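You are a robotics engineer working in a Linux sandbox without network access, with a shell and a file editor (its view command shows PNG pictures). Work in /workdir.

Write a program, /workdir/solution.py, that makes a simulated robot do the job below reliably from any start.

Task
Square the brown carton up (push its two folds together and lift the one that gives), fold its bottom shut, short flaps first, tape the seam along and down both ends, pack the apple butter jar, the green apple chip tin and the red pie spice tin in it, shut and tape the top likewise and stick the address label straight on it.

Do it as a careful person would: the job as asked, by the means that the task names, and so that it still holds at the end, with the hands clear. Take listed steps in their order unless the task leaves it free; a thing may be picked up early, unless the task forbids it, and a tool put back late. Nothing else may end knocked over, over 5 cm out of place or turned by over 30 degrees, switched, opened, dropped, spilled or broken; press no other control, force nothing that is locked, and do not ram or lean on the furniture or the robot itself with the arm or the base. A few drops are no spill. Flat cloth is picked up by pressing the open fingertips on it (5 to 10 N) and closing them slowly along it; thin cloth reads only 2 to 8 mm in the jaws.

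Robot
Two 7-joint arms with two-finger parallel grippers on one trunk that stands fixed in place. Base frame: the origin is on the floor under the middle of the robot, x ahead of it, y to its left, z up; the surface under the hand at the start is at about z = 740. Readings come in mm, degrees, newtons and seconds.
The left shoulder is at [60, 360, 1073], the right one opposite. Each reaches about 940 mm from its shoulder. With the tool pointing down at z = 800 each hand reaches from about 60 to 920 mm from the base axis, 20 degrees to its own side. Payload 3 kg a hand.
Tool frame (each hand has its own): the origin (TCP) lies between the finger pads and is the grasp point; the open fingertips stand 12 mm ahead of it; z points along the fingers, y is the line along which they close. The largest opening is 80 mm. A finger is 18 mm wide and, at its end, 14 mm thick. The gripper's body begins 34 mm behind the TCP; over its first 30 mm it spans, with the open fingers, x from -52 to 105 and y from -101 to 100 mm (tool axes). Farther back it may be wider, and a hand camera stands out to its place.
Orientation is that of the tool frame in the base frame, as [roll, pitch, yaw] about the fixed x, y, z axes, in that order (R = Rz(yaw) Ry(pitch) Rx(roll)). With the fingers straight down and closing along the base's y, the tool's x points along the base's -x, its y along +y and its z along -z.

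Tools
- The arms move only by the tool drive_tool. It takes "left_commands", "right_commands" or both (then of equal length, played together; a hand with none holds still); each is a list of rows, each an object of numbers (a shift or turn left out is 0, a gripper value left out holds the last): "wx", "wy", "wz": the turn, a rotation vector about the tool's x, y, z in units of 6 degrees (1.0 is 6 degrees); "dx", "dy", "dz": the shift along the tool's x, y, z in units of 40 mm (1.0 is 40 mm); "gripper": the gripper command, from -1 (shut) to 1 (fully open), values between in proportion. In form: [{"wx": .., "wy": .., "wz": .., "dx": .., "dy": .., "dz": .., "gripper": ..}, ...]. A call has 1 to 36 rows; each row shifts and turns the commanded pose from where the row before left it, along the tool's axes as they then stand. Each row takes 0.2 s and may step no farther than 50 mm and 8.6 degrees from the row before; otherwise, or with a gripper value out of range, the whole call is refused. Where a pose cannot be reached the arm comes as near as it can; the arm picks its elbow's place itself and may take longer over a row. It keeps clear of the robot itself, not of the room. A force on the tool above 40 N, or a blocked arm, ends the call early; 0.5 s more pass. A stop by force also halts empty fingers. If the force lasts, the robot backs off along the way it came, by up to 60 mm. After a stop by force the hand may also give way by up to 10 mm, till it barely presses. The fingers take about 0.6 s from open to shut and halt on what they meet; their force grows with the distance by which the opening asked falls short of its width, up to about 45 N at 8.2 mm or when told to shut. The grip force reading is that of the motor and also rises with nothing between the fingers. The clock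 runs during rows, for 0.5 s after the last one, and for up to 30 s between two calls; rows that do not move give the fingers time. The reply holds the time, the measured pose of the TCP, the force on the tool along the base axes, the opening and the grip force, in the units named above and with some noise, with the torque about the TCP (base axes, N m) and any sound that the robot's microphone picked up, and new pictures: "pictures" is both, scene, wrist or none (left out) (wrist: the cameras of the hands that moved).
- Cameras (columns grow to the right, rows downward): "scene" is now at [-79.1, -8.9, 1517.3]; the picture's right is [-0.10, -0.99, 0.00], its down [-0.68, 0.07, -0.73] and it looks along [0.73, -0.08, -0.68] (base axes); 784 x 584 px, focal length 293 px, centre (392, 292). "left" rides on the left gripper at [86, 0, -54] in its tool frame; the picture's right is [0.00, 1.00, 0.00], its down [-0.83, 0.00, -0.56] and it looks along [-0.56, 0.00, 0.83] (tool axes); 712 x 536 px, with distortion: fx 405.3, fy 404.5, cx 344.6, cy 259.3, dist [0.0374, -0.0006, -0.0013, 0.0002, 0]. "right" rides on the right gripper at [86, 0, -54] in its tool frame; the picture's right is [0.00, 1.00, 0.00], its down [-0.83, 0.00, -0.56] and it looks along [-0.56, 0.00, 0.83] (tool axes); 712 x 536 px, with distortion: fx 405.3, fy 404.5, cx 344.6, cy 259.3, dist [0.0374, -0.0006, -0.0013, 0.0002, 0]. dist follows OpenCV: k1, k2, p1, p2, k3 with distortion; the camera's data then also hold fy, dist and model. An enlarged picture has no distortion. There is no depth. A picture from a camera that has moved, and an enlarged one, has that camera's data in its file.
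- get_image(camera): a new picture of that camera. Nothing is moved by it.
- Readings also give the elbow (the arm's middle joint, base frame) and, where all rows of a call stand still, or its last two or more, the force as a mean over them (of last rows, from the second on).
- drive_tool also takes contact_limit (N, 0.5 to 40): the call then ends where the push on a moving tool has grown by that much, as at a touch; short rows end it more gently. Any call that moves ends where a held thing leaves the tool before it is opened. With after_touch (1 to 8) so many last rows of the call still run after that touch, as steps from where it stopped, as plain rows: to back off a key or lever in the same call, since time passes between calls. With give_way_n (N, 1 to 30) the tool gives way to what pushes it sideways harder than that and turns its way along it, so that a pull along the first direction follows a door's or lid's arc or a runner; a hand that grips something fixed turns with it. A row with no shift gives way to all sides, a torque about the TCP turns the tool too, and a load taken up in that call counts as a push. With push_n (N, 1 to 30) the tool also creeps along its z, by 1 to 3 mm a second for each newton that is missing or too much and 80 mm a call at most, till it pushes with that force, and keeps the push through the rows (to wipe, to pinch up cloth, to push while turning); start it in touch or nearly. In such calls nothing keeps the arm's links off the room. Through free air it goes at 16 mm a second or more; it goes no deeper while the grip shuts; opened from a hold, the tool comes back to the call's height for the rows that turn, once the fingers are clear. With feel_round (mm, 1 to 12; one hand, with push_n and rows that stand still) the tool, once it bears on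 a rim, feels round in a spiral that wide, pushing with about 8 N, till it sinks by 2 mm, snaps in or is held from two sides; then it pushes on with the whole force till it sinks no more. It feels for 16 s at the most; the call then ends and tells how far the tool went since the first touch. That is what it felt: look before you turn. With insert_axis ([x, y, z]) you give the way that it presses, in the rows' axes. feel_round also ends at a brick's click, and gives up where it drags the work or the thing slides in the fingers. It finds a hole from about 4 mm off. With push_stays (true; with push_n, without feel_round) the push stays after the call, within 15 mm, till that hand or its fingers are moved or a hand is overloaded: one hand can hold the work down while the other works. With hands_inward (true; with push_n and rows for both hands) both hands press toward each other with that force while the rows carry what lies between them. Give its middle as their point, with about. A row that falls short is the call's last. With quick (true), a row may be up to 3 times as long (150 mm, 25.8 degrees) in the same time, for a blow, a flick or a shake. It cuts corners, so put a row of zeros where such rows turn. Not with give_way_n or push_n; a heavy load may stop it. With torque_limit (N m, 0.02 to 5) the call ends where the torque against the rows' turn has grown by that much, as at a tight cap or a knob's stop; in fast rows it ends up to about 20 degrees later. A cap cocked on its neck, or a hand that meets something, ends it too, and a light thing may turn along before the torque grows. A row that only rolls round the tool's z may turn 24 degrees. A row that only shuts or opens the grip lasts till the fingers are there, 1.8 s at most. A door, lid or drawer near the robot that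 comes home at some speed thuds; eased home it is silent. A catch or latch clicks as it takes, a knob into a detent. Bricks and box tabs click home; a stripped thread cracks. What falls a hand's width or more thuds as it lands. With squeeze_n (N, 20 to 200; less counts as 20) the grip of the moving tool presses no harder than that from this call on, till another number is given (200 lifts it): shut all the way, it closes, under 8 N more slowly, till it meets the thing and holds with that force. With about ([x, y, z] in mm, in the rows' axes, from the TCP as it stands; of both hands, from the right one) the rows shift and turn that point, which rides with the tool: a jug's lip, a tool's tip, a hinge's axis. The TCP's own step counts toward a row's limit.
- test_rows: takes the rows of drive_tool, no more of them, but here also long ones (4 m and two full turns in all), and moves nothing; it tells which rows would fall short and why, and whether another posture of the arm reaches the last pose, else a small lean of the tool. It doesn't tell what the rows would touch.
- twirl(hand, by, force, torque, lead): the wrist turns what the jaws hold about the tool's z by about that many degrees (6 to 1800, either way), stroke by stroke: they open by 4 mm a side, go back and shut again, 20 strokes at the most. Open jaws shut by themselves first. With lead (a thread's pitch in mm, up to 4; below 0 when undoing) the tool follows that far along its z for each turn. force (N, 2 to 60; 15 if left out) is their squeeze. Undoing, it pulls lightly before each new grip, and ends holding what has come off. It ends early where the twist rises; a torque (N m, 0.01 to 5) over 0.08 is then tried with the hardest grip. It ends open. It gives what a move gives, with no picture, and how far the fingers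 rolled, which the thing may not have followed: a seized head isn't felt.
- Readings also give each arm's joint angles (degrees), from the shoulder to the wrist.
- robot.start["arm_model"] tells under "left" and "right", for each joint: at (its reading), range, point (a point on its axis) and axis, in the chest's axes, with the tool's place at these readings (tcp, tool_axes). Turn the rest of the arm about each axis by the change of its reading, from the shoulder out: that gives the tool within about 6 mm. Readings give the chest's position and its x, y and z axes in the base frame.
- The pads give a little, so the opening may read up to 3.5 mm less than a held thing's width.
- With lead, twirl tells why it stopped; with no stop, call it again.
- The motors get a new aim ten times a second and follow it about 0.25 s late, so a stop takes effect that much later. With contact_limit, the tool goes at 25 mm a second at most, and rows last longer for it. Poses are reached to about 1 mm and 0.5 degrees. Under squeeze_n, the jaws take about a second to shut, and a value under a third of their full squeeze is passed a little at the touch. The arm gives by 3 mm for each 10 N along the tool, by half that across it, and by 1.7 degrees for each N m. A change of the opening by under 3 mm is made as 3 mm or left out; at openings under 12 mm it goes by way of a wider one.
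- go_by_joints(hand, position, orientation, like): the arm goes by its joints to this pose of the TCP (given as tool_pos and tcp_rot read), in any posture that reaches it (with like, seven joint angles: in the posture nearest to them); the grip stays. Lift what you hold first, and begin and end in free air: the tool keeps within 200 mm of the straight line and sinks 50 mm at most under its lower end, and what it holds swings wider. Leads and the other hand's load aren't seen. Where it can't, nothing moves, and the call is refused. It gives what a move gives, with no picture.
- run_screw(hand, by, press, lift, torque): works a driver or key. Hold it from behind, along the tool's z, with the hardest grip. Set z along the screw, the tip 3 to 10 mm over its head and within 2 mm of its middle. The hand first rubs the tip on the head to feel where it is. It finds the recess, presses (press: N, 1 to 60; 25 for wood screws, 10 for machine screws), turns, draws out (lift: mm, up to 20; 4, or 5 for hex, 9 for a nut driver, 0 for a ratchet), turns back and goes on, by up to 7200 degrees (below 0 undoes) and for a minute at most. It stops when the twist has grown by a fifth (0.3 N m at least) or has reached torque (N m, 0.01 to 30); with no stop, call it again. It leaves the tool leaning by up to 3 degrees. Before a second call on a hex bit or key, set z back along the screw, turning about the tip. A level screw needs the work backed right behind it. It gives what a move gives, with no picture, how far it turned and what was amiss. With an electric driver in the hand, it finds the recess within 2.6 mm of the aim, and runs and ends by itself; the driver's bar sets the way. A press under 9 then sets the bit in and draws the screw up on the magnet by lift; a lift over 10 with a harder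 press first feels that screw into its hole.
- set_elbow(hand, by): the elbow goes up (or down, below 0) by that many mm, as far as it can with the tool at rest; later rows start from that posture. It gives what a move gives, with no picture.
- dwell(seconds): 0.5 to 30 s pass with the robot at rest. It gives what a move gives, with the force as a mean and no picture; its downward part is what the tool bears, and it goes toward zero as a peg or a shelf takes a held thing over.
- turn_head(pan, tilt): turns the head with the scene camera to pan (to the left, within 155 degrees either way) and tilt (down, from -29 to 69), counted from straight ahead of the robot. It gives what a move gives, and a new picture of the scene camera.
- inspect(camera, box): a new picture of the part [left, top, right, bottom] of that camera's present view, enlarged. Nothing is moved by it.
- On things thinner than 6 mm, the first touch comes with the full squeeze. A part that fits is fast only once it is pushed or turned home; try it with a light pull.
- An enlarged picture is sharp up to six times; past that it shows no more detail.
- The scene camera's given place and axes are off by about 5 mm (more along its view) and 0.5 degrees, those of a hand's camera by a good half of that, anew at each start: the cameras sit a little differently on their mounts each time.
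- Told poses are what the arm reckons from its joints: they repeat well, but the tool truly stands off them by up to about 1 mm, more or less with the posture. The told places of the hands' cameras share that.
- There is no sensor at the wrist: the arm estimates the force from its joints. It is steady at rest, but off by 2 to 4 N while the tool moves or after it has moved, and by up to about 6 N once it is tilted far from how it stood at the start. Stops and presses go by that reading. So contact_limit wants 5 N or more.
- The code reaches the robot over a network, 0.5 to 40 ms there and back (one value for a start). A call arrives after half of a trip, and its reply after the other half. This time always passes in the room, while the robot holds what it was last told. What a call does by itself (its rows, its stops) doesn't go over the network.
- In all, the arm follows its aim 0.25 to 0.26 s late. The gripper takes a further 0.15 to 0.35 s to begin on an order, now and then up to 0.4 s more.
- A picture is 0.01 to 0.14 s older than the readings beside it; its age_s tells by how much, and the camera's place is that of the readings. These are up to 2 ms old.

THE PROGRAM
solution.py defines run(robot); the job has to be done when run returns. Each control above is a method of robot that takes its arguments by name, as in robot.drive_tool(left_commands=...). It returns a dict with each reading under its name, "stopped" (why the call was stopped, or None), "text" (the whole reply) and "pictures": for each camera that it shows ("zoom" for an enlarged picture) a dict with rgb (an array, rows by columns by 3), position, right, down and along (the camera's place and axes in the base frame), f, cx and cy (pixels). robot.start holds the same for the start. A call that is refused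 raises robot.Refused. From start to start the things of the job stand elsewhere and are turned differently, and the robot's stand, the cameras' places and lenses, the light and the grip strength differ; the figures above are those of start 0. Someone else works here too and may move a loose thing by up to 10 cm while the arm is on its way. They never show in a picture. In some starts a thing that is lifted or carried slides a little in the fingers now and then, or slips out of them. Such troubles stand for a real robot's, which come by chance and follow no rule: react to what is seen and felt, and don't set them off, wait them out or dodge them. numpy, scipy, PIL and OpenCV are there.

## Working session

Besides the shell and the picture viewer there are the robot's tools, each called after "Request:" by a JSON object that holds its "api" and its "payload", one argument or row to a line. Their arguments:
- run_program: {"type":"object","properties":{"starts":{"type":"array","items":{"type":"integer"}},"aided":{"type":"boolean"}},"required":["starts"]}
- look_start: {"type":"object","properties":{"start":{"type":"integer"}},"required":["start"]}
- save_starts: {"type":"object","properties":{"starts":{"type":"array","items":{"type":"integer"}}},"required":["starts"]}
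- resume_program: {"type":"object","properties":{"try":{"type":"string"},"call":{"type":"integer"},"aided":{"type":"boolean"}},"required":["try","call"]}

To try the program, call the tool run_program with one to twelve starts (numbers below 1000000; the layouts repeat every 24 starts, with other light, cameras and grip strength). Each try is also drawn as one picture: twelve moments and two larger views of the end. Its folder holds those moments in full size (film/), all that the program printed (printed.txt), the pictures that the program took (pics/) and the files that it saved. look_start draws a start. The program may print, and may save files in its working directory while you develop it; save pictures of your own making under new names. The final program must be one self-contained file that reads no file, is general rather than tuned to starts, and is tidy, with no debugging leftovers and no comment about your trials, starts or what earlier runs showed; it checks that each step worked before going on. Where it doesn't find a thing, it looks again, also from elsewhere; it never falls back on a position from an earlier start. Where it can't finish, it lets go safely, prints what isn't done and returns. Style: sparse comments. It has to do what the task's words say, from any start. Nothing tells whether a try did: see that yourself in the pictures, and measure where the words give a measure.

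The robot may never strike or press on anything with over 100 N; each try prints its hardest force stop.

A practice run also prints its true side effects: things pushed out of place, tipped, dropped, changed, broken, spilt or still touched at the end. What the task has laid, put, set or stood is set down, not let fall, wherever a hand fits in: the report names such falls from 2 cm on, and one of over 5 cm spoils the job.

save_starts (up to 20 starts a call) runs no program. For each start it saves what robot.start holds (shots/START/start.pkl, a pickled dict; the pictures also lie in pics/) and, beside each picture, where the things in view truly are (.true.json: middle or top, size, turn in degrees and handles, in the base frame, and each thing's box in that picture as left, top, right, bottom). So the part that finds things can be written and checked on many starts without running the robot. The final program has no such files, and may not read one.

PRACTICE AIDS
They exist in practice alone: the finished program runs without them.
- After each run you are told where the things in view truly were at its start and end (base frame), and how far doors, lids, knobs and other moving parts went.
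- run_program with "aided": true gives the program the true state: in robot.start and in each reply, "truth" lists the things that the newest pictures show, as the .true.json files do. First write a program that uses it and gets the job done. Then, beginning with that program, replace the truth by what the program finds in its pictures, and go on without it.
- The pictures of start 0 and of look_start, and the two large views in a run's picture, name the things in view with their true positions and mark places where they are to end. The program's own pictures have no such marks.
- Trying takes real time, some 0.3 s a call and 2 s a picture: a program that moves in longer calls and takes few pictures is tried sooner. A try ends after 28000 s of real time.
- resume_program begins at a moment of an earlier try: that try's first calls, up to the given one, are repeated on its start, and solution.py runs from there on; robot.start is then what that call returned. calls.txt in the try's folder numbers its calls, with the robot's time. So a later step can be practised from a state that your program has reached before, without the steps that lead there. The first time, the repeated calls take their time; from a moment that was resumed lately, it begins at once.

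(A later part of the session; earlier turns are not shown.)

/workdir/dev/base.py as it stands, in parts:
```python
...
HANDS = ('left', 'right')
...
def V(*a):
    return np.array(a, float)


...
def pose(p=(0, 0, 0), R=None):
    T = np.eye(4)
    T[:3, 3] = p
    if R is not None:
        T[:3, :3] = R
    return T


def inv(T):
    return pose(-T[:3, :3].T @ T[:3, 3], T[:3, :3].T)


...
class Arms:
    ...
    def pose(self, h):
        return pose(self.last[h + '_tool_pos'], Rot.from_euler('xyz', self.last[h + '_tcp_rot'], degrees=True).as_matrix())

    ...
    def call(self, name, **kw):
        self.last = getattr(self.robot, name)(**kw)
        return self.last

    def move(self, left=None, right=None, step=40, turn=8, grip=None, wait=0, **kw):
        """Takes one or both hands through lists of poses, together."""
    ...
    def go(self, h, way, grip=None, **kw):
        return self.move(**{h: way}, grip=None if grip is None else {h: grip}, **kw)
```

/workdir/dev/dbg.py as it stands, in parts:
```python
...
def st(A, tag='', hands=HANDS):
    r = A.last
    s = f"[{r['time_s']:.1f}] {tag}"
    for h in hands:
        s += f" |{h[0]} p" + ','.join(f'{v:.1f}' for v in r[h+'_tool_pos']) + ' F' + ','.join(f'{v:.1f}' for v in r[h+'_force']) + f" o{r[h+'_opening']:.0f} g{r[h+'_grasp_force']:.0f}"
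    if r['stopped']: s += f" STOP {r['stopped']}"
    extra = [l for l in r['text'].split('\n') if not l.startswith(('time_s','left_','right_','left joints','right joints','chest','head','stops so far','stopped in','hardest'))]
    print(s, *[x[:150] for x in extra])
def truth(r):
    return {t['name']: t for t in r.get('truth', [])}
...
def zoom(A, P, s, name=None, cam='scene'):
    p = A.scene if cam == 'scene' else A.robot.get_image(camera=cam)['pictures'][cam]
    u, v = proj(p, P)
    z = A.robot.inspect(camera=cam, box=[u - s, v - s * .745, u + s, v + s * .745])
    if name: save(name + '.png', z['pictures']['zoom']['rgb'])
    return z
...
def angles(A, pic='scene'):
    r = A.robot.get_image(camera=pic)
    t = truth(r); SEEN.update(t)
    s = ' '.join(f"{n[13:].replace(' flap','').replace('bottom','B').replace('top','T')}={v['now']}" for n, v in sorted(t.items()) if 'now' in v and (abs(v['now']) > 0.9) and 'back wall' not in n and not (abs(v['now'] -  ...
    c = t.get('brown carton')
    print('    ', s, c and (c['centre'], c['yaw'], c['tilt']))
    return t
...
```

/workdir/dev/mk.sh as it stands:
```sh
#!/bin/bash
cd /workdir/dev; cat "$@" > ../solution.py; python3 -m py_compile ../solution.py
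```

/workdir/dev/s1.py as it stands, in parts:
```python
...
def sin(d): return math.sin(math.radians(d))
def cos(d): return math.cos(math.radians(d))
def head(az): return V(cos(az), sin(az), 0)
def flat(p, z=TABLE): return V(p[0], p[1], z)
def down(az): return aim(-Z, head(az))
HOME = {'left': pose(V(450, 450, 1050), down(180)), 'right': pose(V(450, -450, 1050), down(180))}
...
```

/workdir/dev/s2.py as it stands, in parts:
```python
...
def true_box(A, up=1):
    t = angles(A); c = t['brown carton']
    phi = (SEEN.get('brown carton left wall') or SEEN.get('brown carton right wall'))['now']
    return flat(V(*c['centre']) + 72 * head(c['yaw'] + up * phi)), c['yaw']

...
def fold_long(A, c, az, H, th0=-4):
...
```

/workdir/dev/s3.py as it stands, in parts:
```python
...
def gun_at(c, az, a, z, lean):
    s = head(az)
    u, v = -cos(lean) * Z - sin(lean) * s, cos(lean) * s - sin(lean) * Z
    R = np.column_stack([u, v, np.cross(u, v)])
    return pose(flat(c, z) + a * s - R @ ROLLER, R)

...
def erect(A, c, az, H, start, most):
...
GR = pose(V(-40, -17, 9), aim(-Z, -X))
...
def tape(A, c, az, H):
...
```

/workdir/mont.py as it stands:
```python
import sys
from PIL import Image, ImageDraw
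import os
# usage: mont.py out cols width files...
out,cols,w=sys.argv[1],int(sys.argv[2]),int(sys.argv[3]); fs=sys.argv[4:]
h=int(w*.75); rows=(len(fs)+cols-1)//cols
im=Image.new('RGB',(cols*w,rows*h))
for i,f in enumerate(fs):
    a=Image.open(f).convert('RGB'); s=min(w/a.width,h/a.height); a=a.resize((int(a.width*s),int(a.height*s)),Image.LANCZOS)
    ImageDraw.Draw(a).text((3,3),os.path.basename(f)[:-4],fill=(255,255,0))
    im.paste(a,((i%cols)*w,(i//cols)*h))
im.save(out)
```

Request:
{"api": "resume_program", "payload": {
  "try": "033_start3",
  "call": 274,
  "aided": true
}}

```text
start 3: the program ran to its end; ended at 628 s after 86 calls; force stops 0; side effects: none; picture: runs/034_start3/film.png
truly, at the start (base frame, mm): brown carton middle [680.0, 110.0, 742.0], turned -90.0 degrees; apple butter jar middle [656.0, 328.0, 773.0], turned -22.0 degrees; brown carton inside top [635.0, 110.0, 813.0], turned -90.0 degrees; green apple chip tin middle [789.0, 412.0, 775.0], turned -95.0 degrees; red pie spice tin middle [800.0, 318.0, 767.0], turned -48.0 degrees; address label middle [600.0, -240.0, 815.0], turned -90.0 degrees; label feeder middle [626.0, -240.0, 777.0], turned -90.0 degrees; brown carton right bottom flap middle [598.0, -60.0, 744.0], turned to -0.0 degrees (shut 90.0, open 0.0); brown carton back bottom flap middle [594.0, -30.0, 751.0], turned to 0.0 degrees (shut 90.0, open 0.0); brown carton right wall middle [680.0, -60.0, 744.0], turned to 2.0 degrees (shut 90.0, open 0.0); brown carton back wall middle [680.0, -30.0, 751.0], turned to 178.0 degrees (shut 90.0, open 0.0); brown carton right top flap middle [762.0, -60.0, 744.0], turned to -0.0 degrees (shut 90.0, open 0.0); brown carton back top flap middle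 [766.0, -30.0, 751.0], turned to 0.0 degrees (shut 90.0, open 0.0); red tape gun middle [729.0, -376.0, 769.0], turned 10.0 degrees; brown carton front bottom flap middle [594.0, 110.0, 742.0], turned to 0.0 degrees (shut 90.0, open 0.0); brown carton left bottom flap middle [598.0, 140.0, 748.0], turned to 0.0 degrees (shut 90.0, open 0.0)
truly, at the end (base frame, mm): brown carton middle [616.0, 39.0, 792.0], turned 156.0 degrees; apple butter jar middle [699.0, 76.0, 780.0], turned -26.0 degrees; green apple chip tin middle [804.0, 409.0, 775.0], turned -96.0 degrees; address label middle [600.0, -240.0, 815.0], turned -90.0 degrees; label feeder middle [626.0, -240.0, 777.0], turned -90.0 degrees; brown carton right top flap middle [584.0, 131.0, 841.0], turned to 86.5 degrees (shut 90.0, open 0.0); brown carton right wall middle [552.0, 146.0, 792.0], turned to 89.9 degrees (shut 90.0, open 0.0); brown carton back top flap middle [663.0, 147.0, 867.0], turned to 47.7 degrees (shut 90.0, open 0.0); red tape gun middle [735.0, -376.0, 769.0], turned 10.0 degrees; brown carton back wall middle [674.0, 171.0, 792.0], turned to 90.1 degrees (shut 90.0, open 0.0)
truly, parts that move: brown carton right bottom flap turns from 90 (shut) to 0 (open) degrees: -0 at the start, -0 to 89.7 on the way, 89.7 at the end; brown carton back bottom flap turns from 90 (shut) to 0 (open) degrees: 0 at the start, 0 to 90.2 on the way, 90 at the end; brown carton right wall turns from 90 (shut) to 0 (open) degrees: 2 at the start, 2 to 90 on the way, 89.9 at the end; brown carton back wall turns from 90 (shut) to 0 (open) degrees: 178 at the start, 90 to 178 on the way, 90.1 at the end; brown carton right top flap turns from 90 (shut) to 0 (open) degrees: -0 at the start, -0 to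 107.5 on the way, 86.5 at the end; brown carton back top flap turns from 90 (shut) to 0 (open) degrees: 0 at the start, -67.5 to 90.5 on the way, 47.7 at the end; brown carton front bottom flap turns from 90 (shut) to 0 (open) degrees: 0 at the start, 0 to 90.2 on the way, 90 at the end; brown carton left bottom flap turns from 90 (shut) to 0 (open) degrees: 0 at the start, 0 to 89.9 on the way, 89.7 at the end
3 o0 g23
     back T=-8.7 front T=89.2 left T=89.6 right T=89.6 ([577.0, 50.0, 792.0], 160.0, 90)
     back T=-8.7 front T=38.1 right T=85.4 ([577.0, 50.0, 792.0], 160.0, 90)
[535.7] l90 |l p605.4,125.7,862.6 F0.4,-1.1,8.2 o0 g18 |r p449.4,-450.4,1050.5 F0.7,-1.9,0.8 o0 g23
     back T=86.5 front T=37.2 left T=89.4 right T=89.4 ([574.0, 32.0, 792.0], 162.0, 90)
     back T=37.5 front T=37.2 left T=85.3 right T=85.3 ([574.0, 30.0, 792.0], 162.0, 90)
[544.7] flat |l p526.7,121.2,864.0 F-2.0,0.8,11.2 o70 g0
     back T=78.8 front T=79.0 left T=88.9 right T=88.9 ([574.0, 30.0, 792.0], 162.0, 90)
[545.9] flat |l p526.8,121.4,861.4 F-1.9,0.6,13.1 o70 g0
     back T=82.9 front T=83.1 left T=89.2 right T=89.2 ([574.0, 30.0, 792.0], 162.0, 90)
[547.0] press |l p526.8,121.3,858.2 F-2.2,0.8,13.7 o69 g0 |r p449.2,-450.4,1050.6 F0.9,-1.6,1.5 o0 g24
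     back T=87.9 front T=87.9 left T=89.5 right T=89.5 ([574.0, 30.0, 792.0], 162.0, 90)
[551.4] at gun |r p695.3,-399.4,778.2 F0.5,-2.5,0.2 o50 g0
[552.9] gripped |r p695.2,-399.9,779.1 F1.9,-2.8,3.5 o22 g30
[555.6] lifted |r p694.7,-399.3,898.9 F0.5,-1.4,-2.3 o22 g30
     back T=90.0 front T=90.0 left T=89.7 right T=89.7 ([574.0, 30.0, 792.0], 162.0, 90)
{'name': 'red tape gun', 'centre': [732.0, -375.0, 890.0], 'size': [307.0, 125.0, 58.0], 'yaw': 10.0, 'tilt': 3, 'foot_top_z': [858.0, 923.0], 'handles': [[643.0, -408.0, 889.0]]} [ 731.2 -375.3  890.8]
     back T=90.0 front T=90.0 left T=89.7 right T=89.7 ([574.0, 30.0, 792.0], 162.0, 90)
[566.6] wall |l p527.0,121.3,857.2 F-2.6,2.3,13.1 o69 g0 |r p774.7,29.1,957.7 F1.0,-1.9,-4.9 o22 g30
[572.6] top |l p527.0,121.3,857.2 F-2.3,2.4,13.2 o69 g0 |r p687.5,57.6,1022.1 F1.8,-1.8,-3.8 o22 g30
[580.3] side hold |l p621.6,142.1,859.3 F-1.3,-1.4,5.4 o60 g0 |r p687.3,57.5,1023.0 F0.8,-2.1,-1.0 o22 g30
[293.9, 316.0, 1297.0]
[588.8] corner |l p622.2,143.1,860.1 F-0.4,0.5,5.6 o60 g0 |r p355.8,166.2,971.7 F0.4,-0.6,4.9 o22 g30
[591.5] down |l p621.4,142.8,859.3 F-0.3,0.5,3.9 o60 g0 |r p354.3,166.3,901.5 F-6.6,-3.8,12.6 o31 g30
[-3.5, 43.7, 54.6, 135.6, 152.1, 60.7, -85.9]
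[594.0] cut |l p622.7,142.6,859.4 F5.0,0.4,2.8 o59 g0 |r p406.4,149.4,948.0 F-15.7,-3.0,20.5 o34 g30
[596.9] off |l p621.5,142.2,859.5 F-1.6,0.9,5.5 o60 g0 |r p450.4,135.5,1069.7 F0.7,-0.2,-4.6 o22 g30
[613.2] down |r p695.0,-399.5,779.0 F-0.2,-1.7,-0.3 o22 g30
   !! text: left hand out of reach, approached as far as the arm can: row 17 (row 17: the arm would meet the robot's body; short by 11.0 mm and 5.0 degrees)
```

```bash
cd /workdir; cut -c1-200 runs/034_start3/printed.txt | head -34; python3 mont.py v/a.png 3 520 runs/034_start3/film/0[6-9]*.png runs/034_start3/q0.png runs/034_start3/q1.png
```

```text
     back T=-48.3 ([577.0, 46.0, 792.0], 159.0, 90)
     back T=-48.3 ([577.0, 46.0, 792.0], 159.0, 90)
[456.3] erect |l p631.5,187.7,903.6 F-0.6,3.3,0.3 o60 g0 |r p573.7,37.8,904.1 F1.2,-3.4,1.5 o60 g0
     back T=9.9 front T=4.4 ([577.0, 48.0, 792.0], 159.0, 90)
     back T=-8.6 front T=-14.5 ([577.0, 48.0, 792.0], 159.0, 90)
     back T=-8.6 ([577.0, 48.0, 792.0], 159.0, 90)
     back T=-8.6 ([577.0, 48.0, 792.0], 159.0, 90)
[469.5] 30 |l p546.5,165.6,914.0 F-3.7,0.4,5.1 o0 g23
     back T=-8.6 front T=-14.5 right T=28.7 ([577.0, 48.0, 792.0], 159.0, 90)
[473.9] folded |l p578.1,153.7,836.5 F0.9,-1.6,3.3 o0 g24
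     back T=-8.6 front T=-14.5 right T=107.5 ([576.0, 48.0, 792.0], 159.0, 90)
     back T=-8.6 right T=55.9 ([575.0, 49.0, 792.0], 159.0, 90)
[488.2] 30 |r p656.9,61.2,919.3 F1.7,-3.2,7.6 o0 g24
     back T=-8.7 front T=-14.6 left T=21.9 right T=55.8 ([569.0, 52.0, 792.0], 158.0, 90)
[492.5] folded |r p626.0,77.4,838.2 F-1.3,-1.3,4.9 o0 g23
     back T=-8.7 front T=-14.6 left T=105.9 right T=62.9 ([576.0, 48.0, 792.0], 160.0, 90)
     back T=-8.7 right T=55.8 ([577.0, 47.0, 792.0], 160.0, 90)
[505.2] holding short |l p613.5,145.4,855.4 F-2.0,0.1,4.5 o80 g0 |r p568.0,22.1,942.6 F1.5,-1.9,1.3 o0 g24
     back T=-8.7 front T=-14.6 left T=87.9 right T=88.0 ([576.0, 48.0, 792.0], 160.0, 90)
[506.9] r0 |l p613.5,145.4,855.3 F-1.6,0.1,4.3 o80 g0 |r p567.7,22.0,920.9 F-1.1,-3.6,4.1 o0 g23
[510.7] r30 |l p613.6,145.5,855.4 F-1.7,0.6,4.4 o80 g0 |r p587.2,75.3,912.2 F-0.1,-2.6,3.6 o0 g24
     back T=-8.7 front T=33.5 left T=87.8 right T=88.0 ([576.0, 48.0, 792.0], 160.0, 90)
     back T=-8.7 front T=33.4 left T=84.6 right T=84.7 ([576.0, 49.0, 792.0], 160.0, 90)
[519.2] r90 |l p450.2,449.2,1050.5 F-0.2,0.7,0.1 o80 g0 |r p598.1,104.3,860.7 F-0.8,-4.2,5.3 o0 g23
     back T=-8.7 front T=89.2 left T=89.6 right T=89.6 ([577.0, 50.0, 792.0], 160.0, 90)
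     back T=-8.7 front T=38.1 right T=85.4 ([577.0, 50.0, 792.0], 160.0, 90)
[535.7] l90 |l p605.4,125.7,862.6 F0.4,-1.1,8.2 o0 g18 |r p449.4,-450.4,1050.5 F0.7,-1.9,0.8 o0 g23
     back T=86.5 front T=37.2 left T=89.4 right T=89.4 ([574.0, 32.0, 792.0], 162.0, 90)
     back T=37.5 front T=37.2 left T=85.3 right T=85.3 ([574.0, 30.0, 792.0], 162.0, 90)
[544.7] flat |l p526.7,121.2,864.0 F-2.0,0.8,11.2 o70 g0
     back T=78.8 front T=79.0 left T=88.9 right T=88.9 ([574.0, 30.0, 792.0], 162.0, 90)
[545.9] flat |l p526.8,121.4,861.4 F-1.9,0.6,13.1 o70 g0
     back T=82.9 front T=83.1 left T=89.2 right T=89.2 ([574.0, 30.0, 792.0], 162.0, 90)
[547.0] press |l p526.8,121.3,858.2 F-2.2,0.8,13.7 o69 g0 |r p449.2,-450.4,1050.6 F0.9,-1.6,1.5 o0 g24
```

View /workdir/v/a.png

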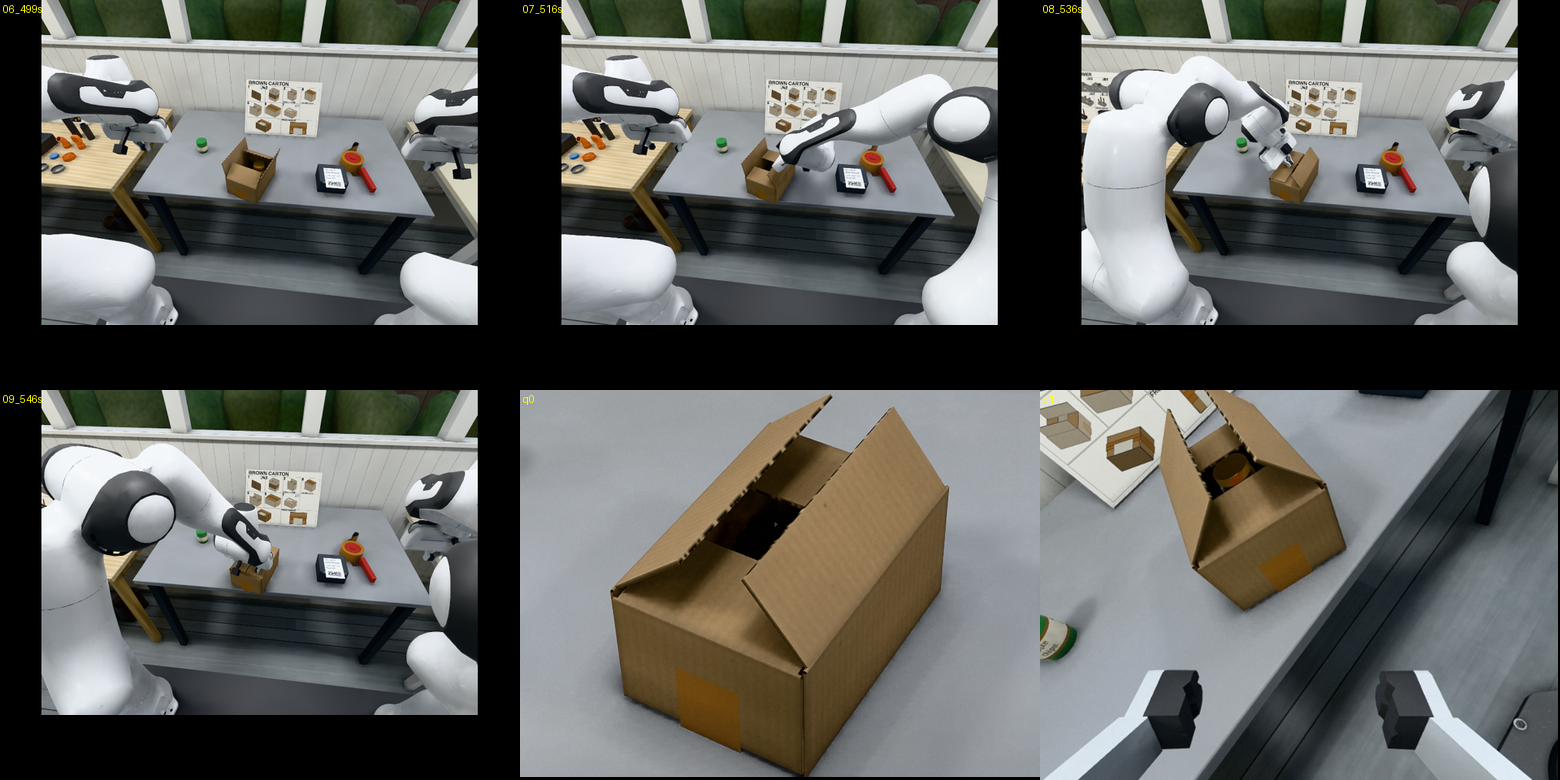

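```bash
cd /workdir; cut -c1-200 runs/025_start3/printed.txt | grep -v "B=" | head -50; cut -c1-200 runs/026_start3/printed.txt | grep -v "B=" | head -50; sed -n '/^5[4-9][0-9]\|^3[2-5][0-9]/p' runs/034_start3/calls.txt
```

```text
[225.6] press |l p540.5,137.4,926.5 F-6.0,1.6,18.2 o69 g0 |r p691.9,-398.9,889.7 F0.3,-2.9,-4.0 o22 g30 stops so far: 1, the hardest at 40 N
[232.9] air |l p540.7,137.5,926.5 F-4.9,1.2,17.8 o69 g0 |r p822.7,29.3,1145.8 F0.6,-2.3,-4.6 o22 g30 stops so far: 1, the hardest at 40 N
   tq [-0.07, 0.33, 0.17]
   gun [829.0, 31.0, 1101.0] expected [ 829.4   30.7 1101.8]
[235.0] beside |l p540.7,137.5,926.5 F-5.2,1.7,18.0 o69 g0 |r p808.3,34.4,1036.0 F0.4,-0.7,-3.1 o22 g30 stops so far: 1, the hardest at 40 N
   tq [-0.13, 0.31, 0.2]
   gun [815.0, 36.0, 991.0] expected [814.7  35.7 992. ]
[236.8] a 119 |l p540.7,137.6,926.5 F-5.2,1.7,18.1 o69 g0 |r p792.7,39.6,1036.3 F0.9,-3.6,-5.0 o22 g29 stops so far: 1, the hardest at 40 N
[237.9] a 116 |l p540.8,137.5,926.5 F-5.3,1.7,18.1 o69 g0 |r p790.7,40.6,1036.5 F2.4,-2.4,-4.3 o22 g30 stops so far: 1, the hardest at 40 N
[239.1] a 113 |l p540.7,137.5,926.4 F-5.5,1.5,18.2 o69 g0 |r p788.7,40.6,1036.0 F5.3,-2.4,-4.3 o22 g30 heard: rip stops so far: 1, the hardest at 40 N
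[240.2] a 110 |l p540.8,137.5,926.4 F-5.4,1.8,18.1 o69 g0 |r p786.3,41.4,1036.3 F6.0,-3.1,-3.9 o22 g30 stops so far: 1, the hardest at 40 N
[240.2] wall |l p540.8,137.5,926.4 F-5.4,1.8,18.1 o69 g0 |r p786.3,41.4,1036.3 F6.0,-3.1,-3.9 o22 g30 stops so far: 1, the hardest at 40 N
   tq [-0.16, -0.31, 0.1]
   gun [794.0, 43.0, 991.0] expected [793.7  42.3 992.4]
[242.1] up |l p540.8,137.5,926.4 F-5.5,1.7,18.2 o69 g0 |r p786.7,41.1,1061.4 F3.9,-4.6,-4.7 o22 g30 heard: rip stops so far: 1, the hardest at 40 N
   tq [-0.24, -0.1, 0.02]
   gun [794.0, 43.0, 1016.0] expected [ 793.8   42.  1017.5]
[244.8] corner |l p540.8,137.5,926.4 F-5.0,1.6,18.0 o69 g0 |r p779.4,44.8,1093.0 F3.4,-3.4,0.1 o22 g30 heard: rip stops so far: 1, the hardest at 40 N
   tq [-0.15, 0.14, 0.13]
   gun [786.0, 47.0, 1048.0] expected [ 786.1   46.1 1049. ]
[247.0] top |l p540.8,137.5,926.4 F-4.6,1.4,17.6 o69 g0 |r p747.1,56.4,1093.2 F2.4,-1.9,2.8 o22 g30 heard: rip stops so far: 1, the hardest at 40 N
   tq [0.1, 0.67, 0.24]
   gun [753.0, 59.0, 1048.0] expected [ 753.1   58.  1049.1]
[249.8] top |l p540.8,137.5,926.4 F-4.6,1.4,17.5 o69 g0 |r p700.1,73.8,1092.6 F2.4,-1.8,2.6 o22 g30 heard: rip, rip stops so far: 1, the hardest at 40 N
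   tq [0.28, 0.84, 0.21]
   gun [706.0, 76.0, 1047.0] expected [ 706.    75.4 1048.5]
['address label', 'apple butter jar', 'brown carton', 'brown carton back bottom flap', 'brown carton back top flap', 'brown carton back wall', 'brown carton front bottom flap', 'brown carton front top
[251.6] left off |l p539.8,137.9,945.0 F-0.1,0.0,-1.4 o70 g0 |r p700.0,73.7,1092.7 F1.8,-1.9,0.8 o22 g30
   tq [0.18, 0.8, 0.25]
   gun [ 0.1  0.7 -1.6]
[258.6] side hold |l p616.7,161.7,929.0 F-1.3,-0.6,12.1 o60 g0 |r p699.9,73.5,1092.9 F1.5,-0.4,-0.7 o22 g30
   tq [0.09, 0.65, 0.15]
   gun [ 0.2  0.9 -1.8]
[261.9] end |l p616.7,161.8,929.0 F-1.4,-0.4,12.3 o60 g0 |r p587.1,114.6,1091.6 F2.7,-0.8,-4.7 o22 g30 heard: rip, rip
   tq [0.0, 0.4, 0.23]
   gun [-0.4  1.1 -1.5]
   !! text: right hand out of reach, approached as far as the arm can: row 25 (row 25: joint 5 at its end (1 is at the shoulder); short by 8.0 mm and 2.0 degrees)
[268.1] corner |l p617.1,161.9,929.1 F-1.5,-0.6,12.1 o60 g0 |r p359.1,197.5,1024.2 F-0.7,-1.8,-3.9 o22 g30 right hand out of reach, approached as far as the arm can: row 25 (row 25: joint 5 at its end
   tq [0.02, 0.5, 0.08]
   gun [ 1.   0.2 -1. ]
[270.5] down |l p617.0,162.0,929.1 F-0.6,-0.6,11.4 o60 g0 |r p355.6,198.7,973.6 F0.3,-1.2,-4.9 o22 g30 heard: rip
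   tq [0.01, 0.47, 0.16]
   gun [ 1.5 -0.  -0.3]
[272.3] lean -60 |l p617.0,162.0,929.1 F-0.8,-0.6,11.4 o60 g0 |r p374.5,192.1,998.5 F0.7,-1.0,-5.3 o22 g30
   tq [0.03, 0.53, 0.04]
[274.0] lean -50 |l p617.0,162.0,929.1 F-0.7,-0.5,11.4 o60 g0 |r p397.9,184.1,1019.8 F0.7,-2.0,-4.2 o22 g30
   tq [-0.09, 0.54, 0.1]
[275.7] lean -40 |l p617.0,162.1,929.1 F-0.8,-0.5,11.4 o60 g0 |r p424.2,173.8,1035.4 F1.6,-2.2,-6.2 o22 g30 heard: snap
   tq [0.13, 0.57, 0.26]
[277.4] lean -30 |l p617.0,162.0,929.1 F0.0,-0.7,11.0 o60 g0 |r p451.1,164.3,1047.4 F-4.9,-0.6,-0.6 o22 g29
   tq [0.15, 1.07, -0.05]
320 535.7 s get_image
321 538.7 s drive_tool
322 538.7 s get_image
323 542.2 s drive_tool
324 544.7 s drive_tool
325 544.7 s get_image
326 545.9 s drive_tool
327 545.9 s get_image
328 547.0 s drive_tool
329 547.0 s get_image
330 549.7 s drive_tool
331 551.4 s drive_tool
332 552.9 s drive_tool
333 555.6 s drive_tool
334 555.6 s get_image
335 555.7 s get_image
336 562.7 s drive_tool
337 564.7 s drive_tool
338 566.6 s drive_tool
339 569.7 s drive_tool
340 572.6 s drive_tool
341 573.9 s drive_tool
342 578.6 s drive_tool
343 580.3 s drive_tool
344 583.3 s drive_tool
345 588.8 s drive_tool
346 591.5 s drive_tool
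347 594.0 s drive_tool
348 596.9 s drive_tool
349 601.4 s drive_tool
350 602.9 s drive_tool
351 611.5 s drive_tool
352 613.2 s drive_tool
353 614.3 s drive_tool
354 617.2 s drive_tool
355 618.1 s go_by_joints
356 619.8 s go_by_joints
357 619.8 s inspect
358 623.9 s drive_tool
359 623.9 s get_image
```

```bash
cd /workdir/dev; cat > r.py <<'EOF'
def run(robot):
    A = Arms(robot)
    A.scene = robot.get_image(camera='scene')['pictures']['scene']
    c, yaw = true_box(A, -1); az = yaw - 180
    top = 845.75
    s, b = head(az), head(az + 90)
    def P(a, z, l=15): return gun_at(c, az, a, z, l) @ GR
    def gun(tag):
        st(A, tag, ['right']); print('   tq', A.last['right_torque']); t = angles(A).get('red tape gun'); G = A.pose('right') @ inv(GR)
        print('   gun', t and (V(*t['centre']) - G[:3, 3], t['yaw'], t['tilt']))
    A.go('right', P(135, top - 55), step=20, wait=2); gun('beside'); zoom(A, flat(c, 830) + 130 * s, 45, 'q0')
    for a in (119, 115, 111, 107):
        A.go('right', P(a, top - 55), step=5, wait=2); st(A, f'a {a}')
    gun('wall'); zoom(A, flat(c, 830) + 130 * s, 45, 'q1')
    A.go('right', P(107, top - 20), step=6, wait=2); gun('up')
    A.go('right', [P(103.75 + 6 * cos(x), top + 9 * sin(x)) for x in (0, 30, 60, 90)], step=5, wait=2); gun('corner'); zoom(A, flat(c, 860) + 100 * s, 45, 'q2')
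    A.go('right', P(70, top + 9), step=6, wait=2); gun('top'); zoom(A, flat(c, 860) + 100 * s, 45, 'q3')
EOF
./mk.sh base.py dbg.py s1.py s2.py s3.py r.py
```

```text
(no output)
```

Request:
{"api": "resume_program", "payload": {
  "try": "034_start3",
  "call": 336,
  "aided": true
}}

```text
start 3: the program ran to its end; ended at 577 s after 19 calls; force stops 0; side effects: parcel back top is still touched; parcel front top is still touched; parcel gun is still touched; picture: runs/035_start3/film.png
truly, at the start (base frame, mm): brown carton middle [680.0, 110.0, 742.0], turned -90.0 degrees; apple butter jar middle [656.0, 328.0, 773.0], turned -22.0 degrees; brown carton inside top [635.0, 110.0, 813.0], turned -90.0 degrees; green apple chip tin middle [789.0, 412.0, 775.0], turned -95.0 degrees; red pie spice tin middle [800.0, 318.0, 767.0], turned -48.0 degrees; address label middle [600.0, -240.0, 815.0], turned -90.0 degrees; label feeder middle [626.0, -240.0, 777.0], turned -90.0 degrees; brown carton right bottom flap middle [598.0, -60.0, 744.0], turned to -0.0 degrees (shut 90.0, open 0.0); brown carton back bottom flap middle [594.0, -30.0, 751.0], turned to 0.0 degrees (shut 90.0, open 0.0); brown carton right wall middle [680.0, -60.0, 744.0], turned to 2.0 degrees (shut 90.0, open 0.0); brown carton back wall middle [680.0, -30.0, 751.0], turned to 178.0 degrees (shut 90.0, open 0.0); brown carton right top flap middle [762.0, -60.0, 744.0], turned to -0.0 degrees (shut 90.0, open 0.0); brown carton back top flap middle [766.0, -30.0, 751.0], turned to 0.0 degrees (shut 90.0, open 0.0); red tape gun middle [729.0, -376.0, 769.0], turned 10.0 degrees; brown carton front bottom flap middle [594.0, 110.0, 742.0], turned to 0.0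 degrees (shut 90.0, open 0.0); brown carton left bottom flap middle [598.0, 140.0, 748.0], turned to 0.0 degrees (shut 90.0, open 0.0)
truly, at the end (base frame, mm): brown carton middle [574.0, 30.0, 792.0], turned 162.0 degrees; apple butter jar middle [653.0, 75.0, 780.0], turned -21.0 degrees; green apple chip tin middle [804.0, 409.0, 775.0], turned -96.0 degrees; red pie spice tin middle [598.0, 93.0, 771.0], turned -47.0 degrees; address label middle [600.0, -240.0, 815.0], turned -90.0 degrees; brown carton right top flap middle [533.0, 118.0, 839.0], turned to 89.7 degrees (shut 90.0, open 0.0); red tape gun middle [750.0, 65.0, 983.0], turned 106.0 degrees; brown carton right wall middle [499.0, 129.0, 792.0], turned to 89.9 degrees (shut 90.0, open 0.0); brown carton back top flap middle [607.0, 133.0, 843.0], turned to 90.0 degrees (shut 90.0, open 0.0); brown carton front top flap middle [585.0, 64.0, 843.0], turned to 90.0 degrees (shut 90.0, open 0.0); brown carton back wall middle [617.0, 167.0, 792.0], turned to 90.1 degrees (shut 90.0, open 0.0); brown carton left top flap middle [659.0, 78.0, 839.0], turned to 89.7 degrees (shut 90.0, open 0.0); brown carton left bottom flap middle [659.0, 78.0, 745.0], turned to 89.7 degrees (shut 90.0, open 0.0); brown carton left wall middle [693.0, 67.0, 792.0], turned to 89.9 degrees (shut 90.0, open 0.0); label feeder middle [626.0, -240.0, 777.0], turned -90.0 degrees; leaflet middle [1079.0, 0.0, 873.0], turned -90.0 degrees
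truly, parts that move: brown carton right bottom flap turns from 90 (shut) to 0 (open) degrees: -0 at the start, -0 to -0 on the way, -0 at the end; brown carton back bottom flap turns from 90 (shut) to 0 (open) degrees: 0 at the start, 0 to 0 on the way, 0 at the end; brown carton right wall turns from 90 (shut) to 0 (open) degrees: 2 at the start, 2 to 90 on the way, 89.9 at the end; brown carton back wall turns from 90 (shut) to 0 (open) degrees: 178 at the start, 90 to 178 on the way, 90.1 at the end; brown carton right top flap turns from 90 (shut) to 0 (open) degrees: -0 at the start, -0 to 107.5 on the way, 89.7 at the end; brown carton back top flap turns from 90 (shut) to 0 (open) degrees: 0 at the start, -48.3 to 90 on the way, 90 at the end; brown carton front bottom flap turns from 90 (shut) to 0 (open) degrees: 0 at the start, 0 to 90.2 on the way, 90 at the end; brown carton left bottom flap turns from 90 (shut) to 0 (open) degrees: 0 at the start, 0 to 89.8 on the way, 89.7 at the end
     back T=90.0 front T=90.0 left T=89.7 right T=89.7 ([574.0, 30.0, 792.0], 162.0, 90)
[565.1] beside |r p795.9,23.8,957.7 F-0.1,-2.5,-4.2 o22 g30
   tq [-0.17, 0.41, -0.01]
     back T=90.0 front T=90.0 left T=89.7 right T=89.7 ([574.0, 30.0, 792.0], 162.0, 90)
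   gun (array([ 6.7, 15.6,  5.4]), 105.0, 111)
[566.9] a 119 |l p526.8,121.5,857.1 F-2.5,2.2,13.2 o69 g0 |r p781.2,28.6,957.9 F0.4,-1.9,-5.2 o22 g30
[568.0] a 115 |l p526.8,121.5,857.1 F-2.6,2.1,13.2 o69 g0 |r p777.5,29.9,957.9 F0.8,-1.8,-4.1 o22 g30
[569.1] a 111 |l p526.8,121.5,857.1 F-2.6,2.1,13.2 o69 g0 |r p774.1,30.5,957.4 F2.6,-2.5,-4.7 o22 g30
[570.2] a 107 |l p526.8,121.5,857.1 F-2.7,2.1,13.3 o69 g0 |r p771.3,31.4,958.2 F6.2,-3.3,-4.8 o22 g30
[570.2] wall |r p771.3,31.4,958.2 F6.2,-3.3,-4.8 o22 g30
   tq [-0.36, -0.27, -0.02]
     back T=90.0 front T=90.0 left T=89.7 right T=89.7 ([574.0, 30.0, 792.0], 162.0, 90)
   gun (array([ 6.4, 15.4,  4.8]), 102.0, 111)
[572.4] up |r p771.3,31.5,992.6 F4.5,-2.3,-5.6 o22 g30
   tq [-0.31, -0.2, -0.28]
     back T=90.0 front T=90.0 left T=89.7 right T=89.7 ([574.0, 30.0, 792.0], 162.0, 90)
   gun (array([ 6.5, 15.1,  5.4]), 102.0, 111)
[574.9] corner |r p767.4,33.1,1021.5 F1.5,-2.4,-4.6 o22 g30
   tq [0.0, 0.38, 0.21]
     back T=90.0 front T=90.0 left T=89.7 right T=89.7 ([574.0, 30.0, 792.0], 162.0, 90)
   gun (array([ 6.3, 15.1,  4.6]), 106.0, 111)
[577.1] top |r p734.6,43.2,1021.5 F1.8,-2.9,-5.6 o22 g30
   tq [-0.02, 0.33, 0.24]
     back T=90.0 front T=90.0 left T=89.7 right T=89.7 ([574.0, 30.0, 792.0], 162.0, 90)
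   gun (array([ 6.1, 15. ,  4.6]), 106.0, 111)
```

```bash
cd /workdir; python3 mont.py v/a.png 2 700 runs/035_start3/q[0-3].png; ls runs/034_start3/pics | tail -12
```

```text
379_scene.json
379_scene.png
381_scene.json
381_scene.png
386_right.json
386_right.png
387_scene.json
387_scene.png
411_zoom.json
411_zoom.png
413_left.json
413_left.png
```

View /workdir/v/a.png

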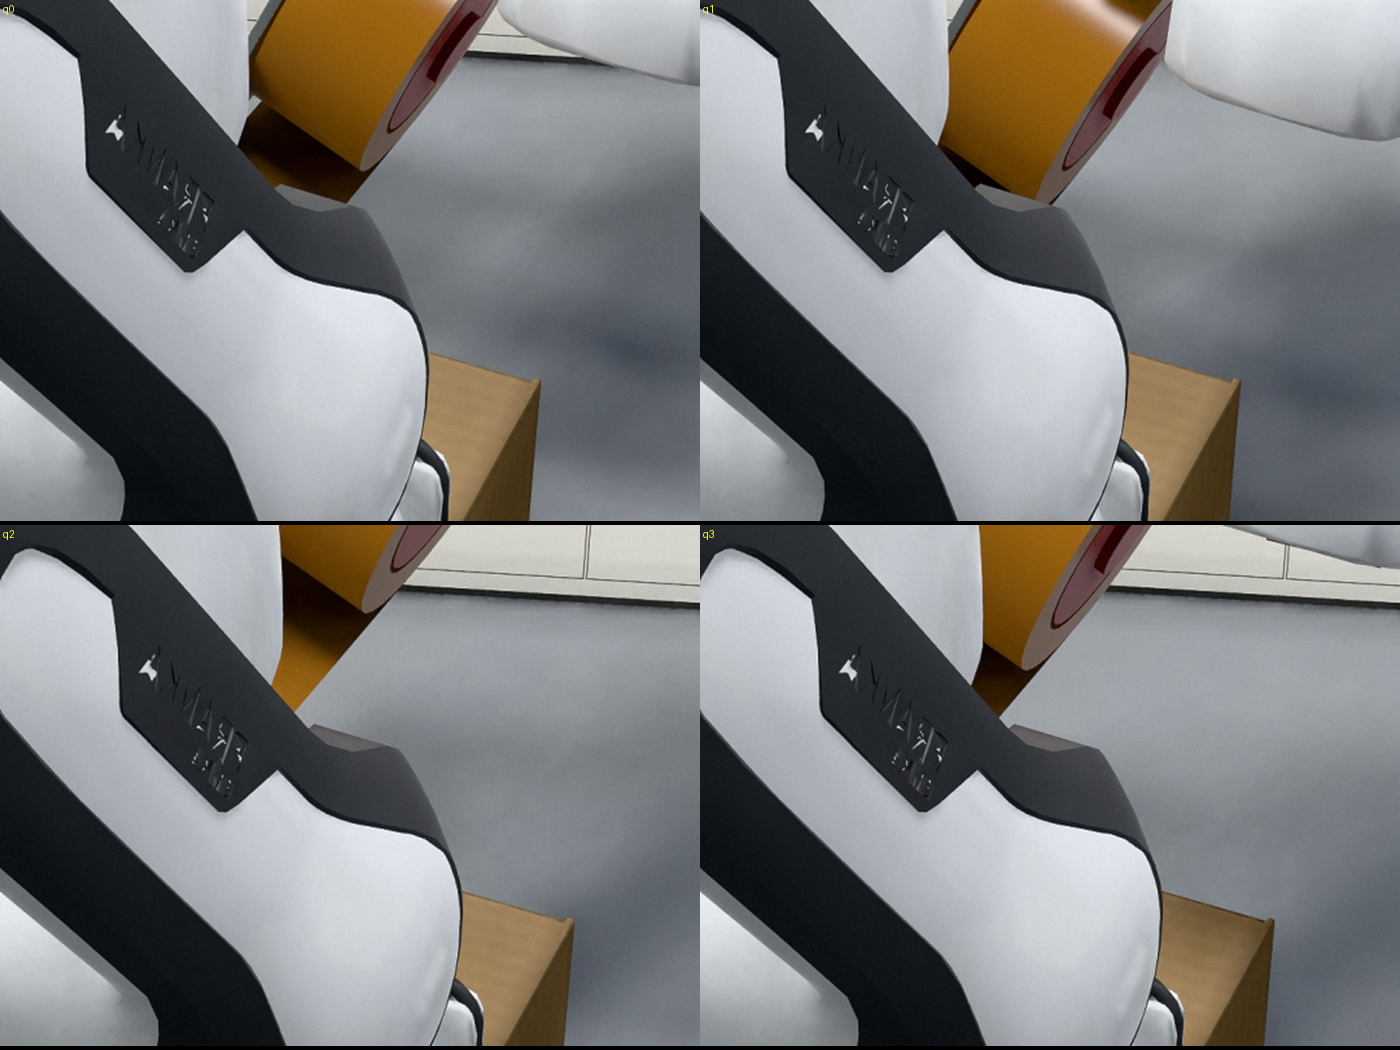

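```bash
cd /workdir
cd dev; cat > survey.py <<'EOF'
import json
def run(robot):
    A = Arms(robot)
    T = {}
    def keep(r):
        T.update(truth(r)); return r
    keep(robot.start)
    A.move(HOME['left'], HOME['right'], wait=1)
    keep(A.call('turn_head', pan=0, tilt=45))
    A.scene = A.last['pictures']['scene']
    for y in (400, 0, -400): keep(zoom(A, V(720, y, 740), 110))
    for h in HANDS: keep(robot.get_image(camera=h))
    def over(p, z, back, az=180): return pose(flat(p, z - 54) + (back - 86) * head(az), down(az))
    def P(n): return V(*(T[n].get('centre') or T[n]['top']))
    c = (P('brown carton') + P('brown carton back wall')) / 2 if 'brown carton back wall' in T else P('brown carton')
    g = (P('red tape gun') + P('label feeder')) / 2
    A.move(over(c, 1090, 170), pose(V(450, -500, 1050), down(180)), wait=1); keep(robot.get_image(camera='left'))
    A.move(over(c, 1050, 150, 110), wait=1); keep(robot.get_image(camera='left'))
    m = np.mean([P(n) for n in ('apple butter jar', 'green apple chip tin', 'red pie spice tin')], 0)
    A.move(over(m, 1060, 160), over(g, 1060, 150), wait=1)
    for h in HANDS: keep(robot.get_image(camera=h))
    A.move(over(P('green apple chip tin'), 950, 90), over(P('label feeder'), 1000, 130), wait=1)
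    for h in HANDS: keep(robot.get_image(camera=h))
    json.dump(T, open('truth.json', 'w'))
EOF
./mk.sh base.py dbg.py s1.py survey.py
```

```text
(no output)
```

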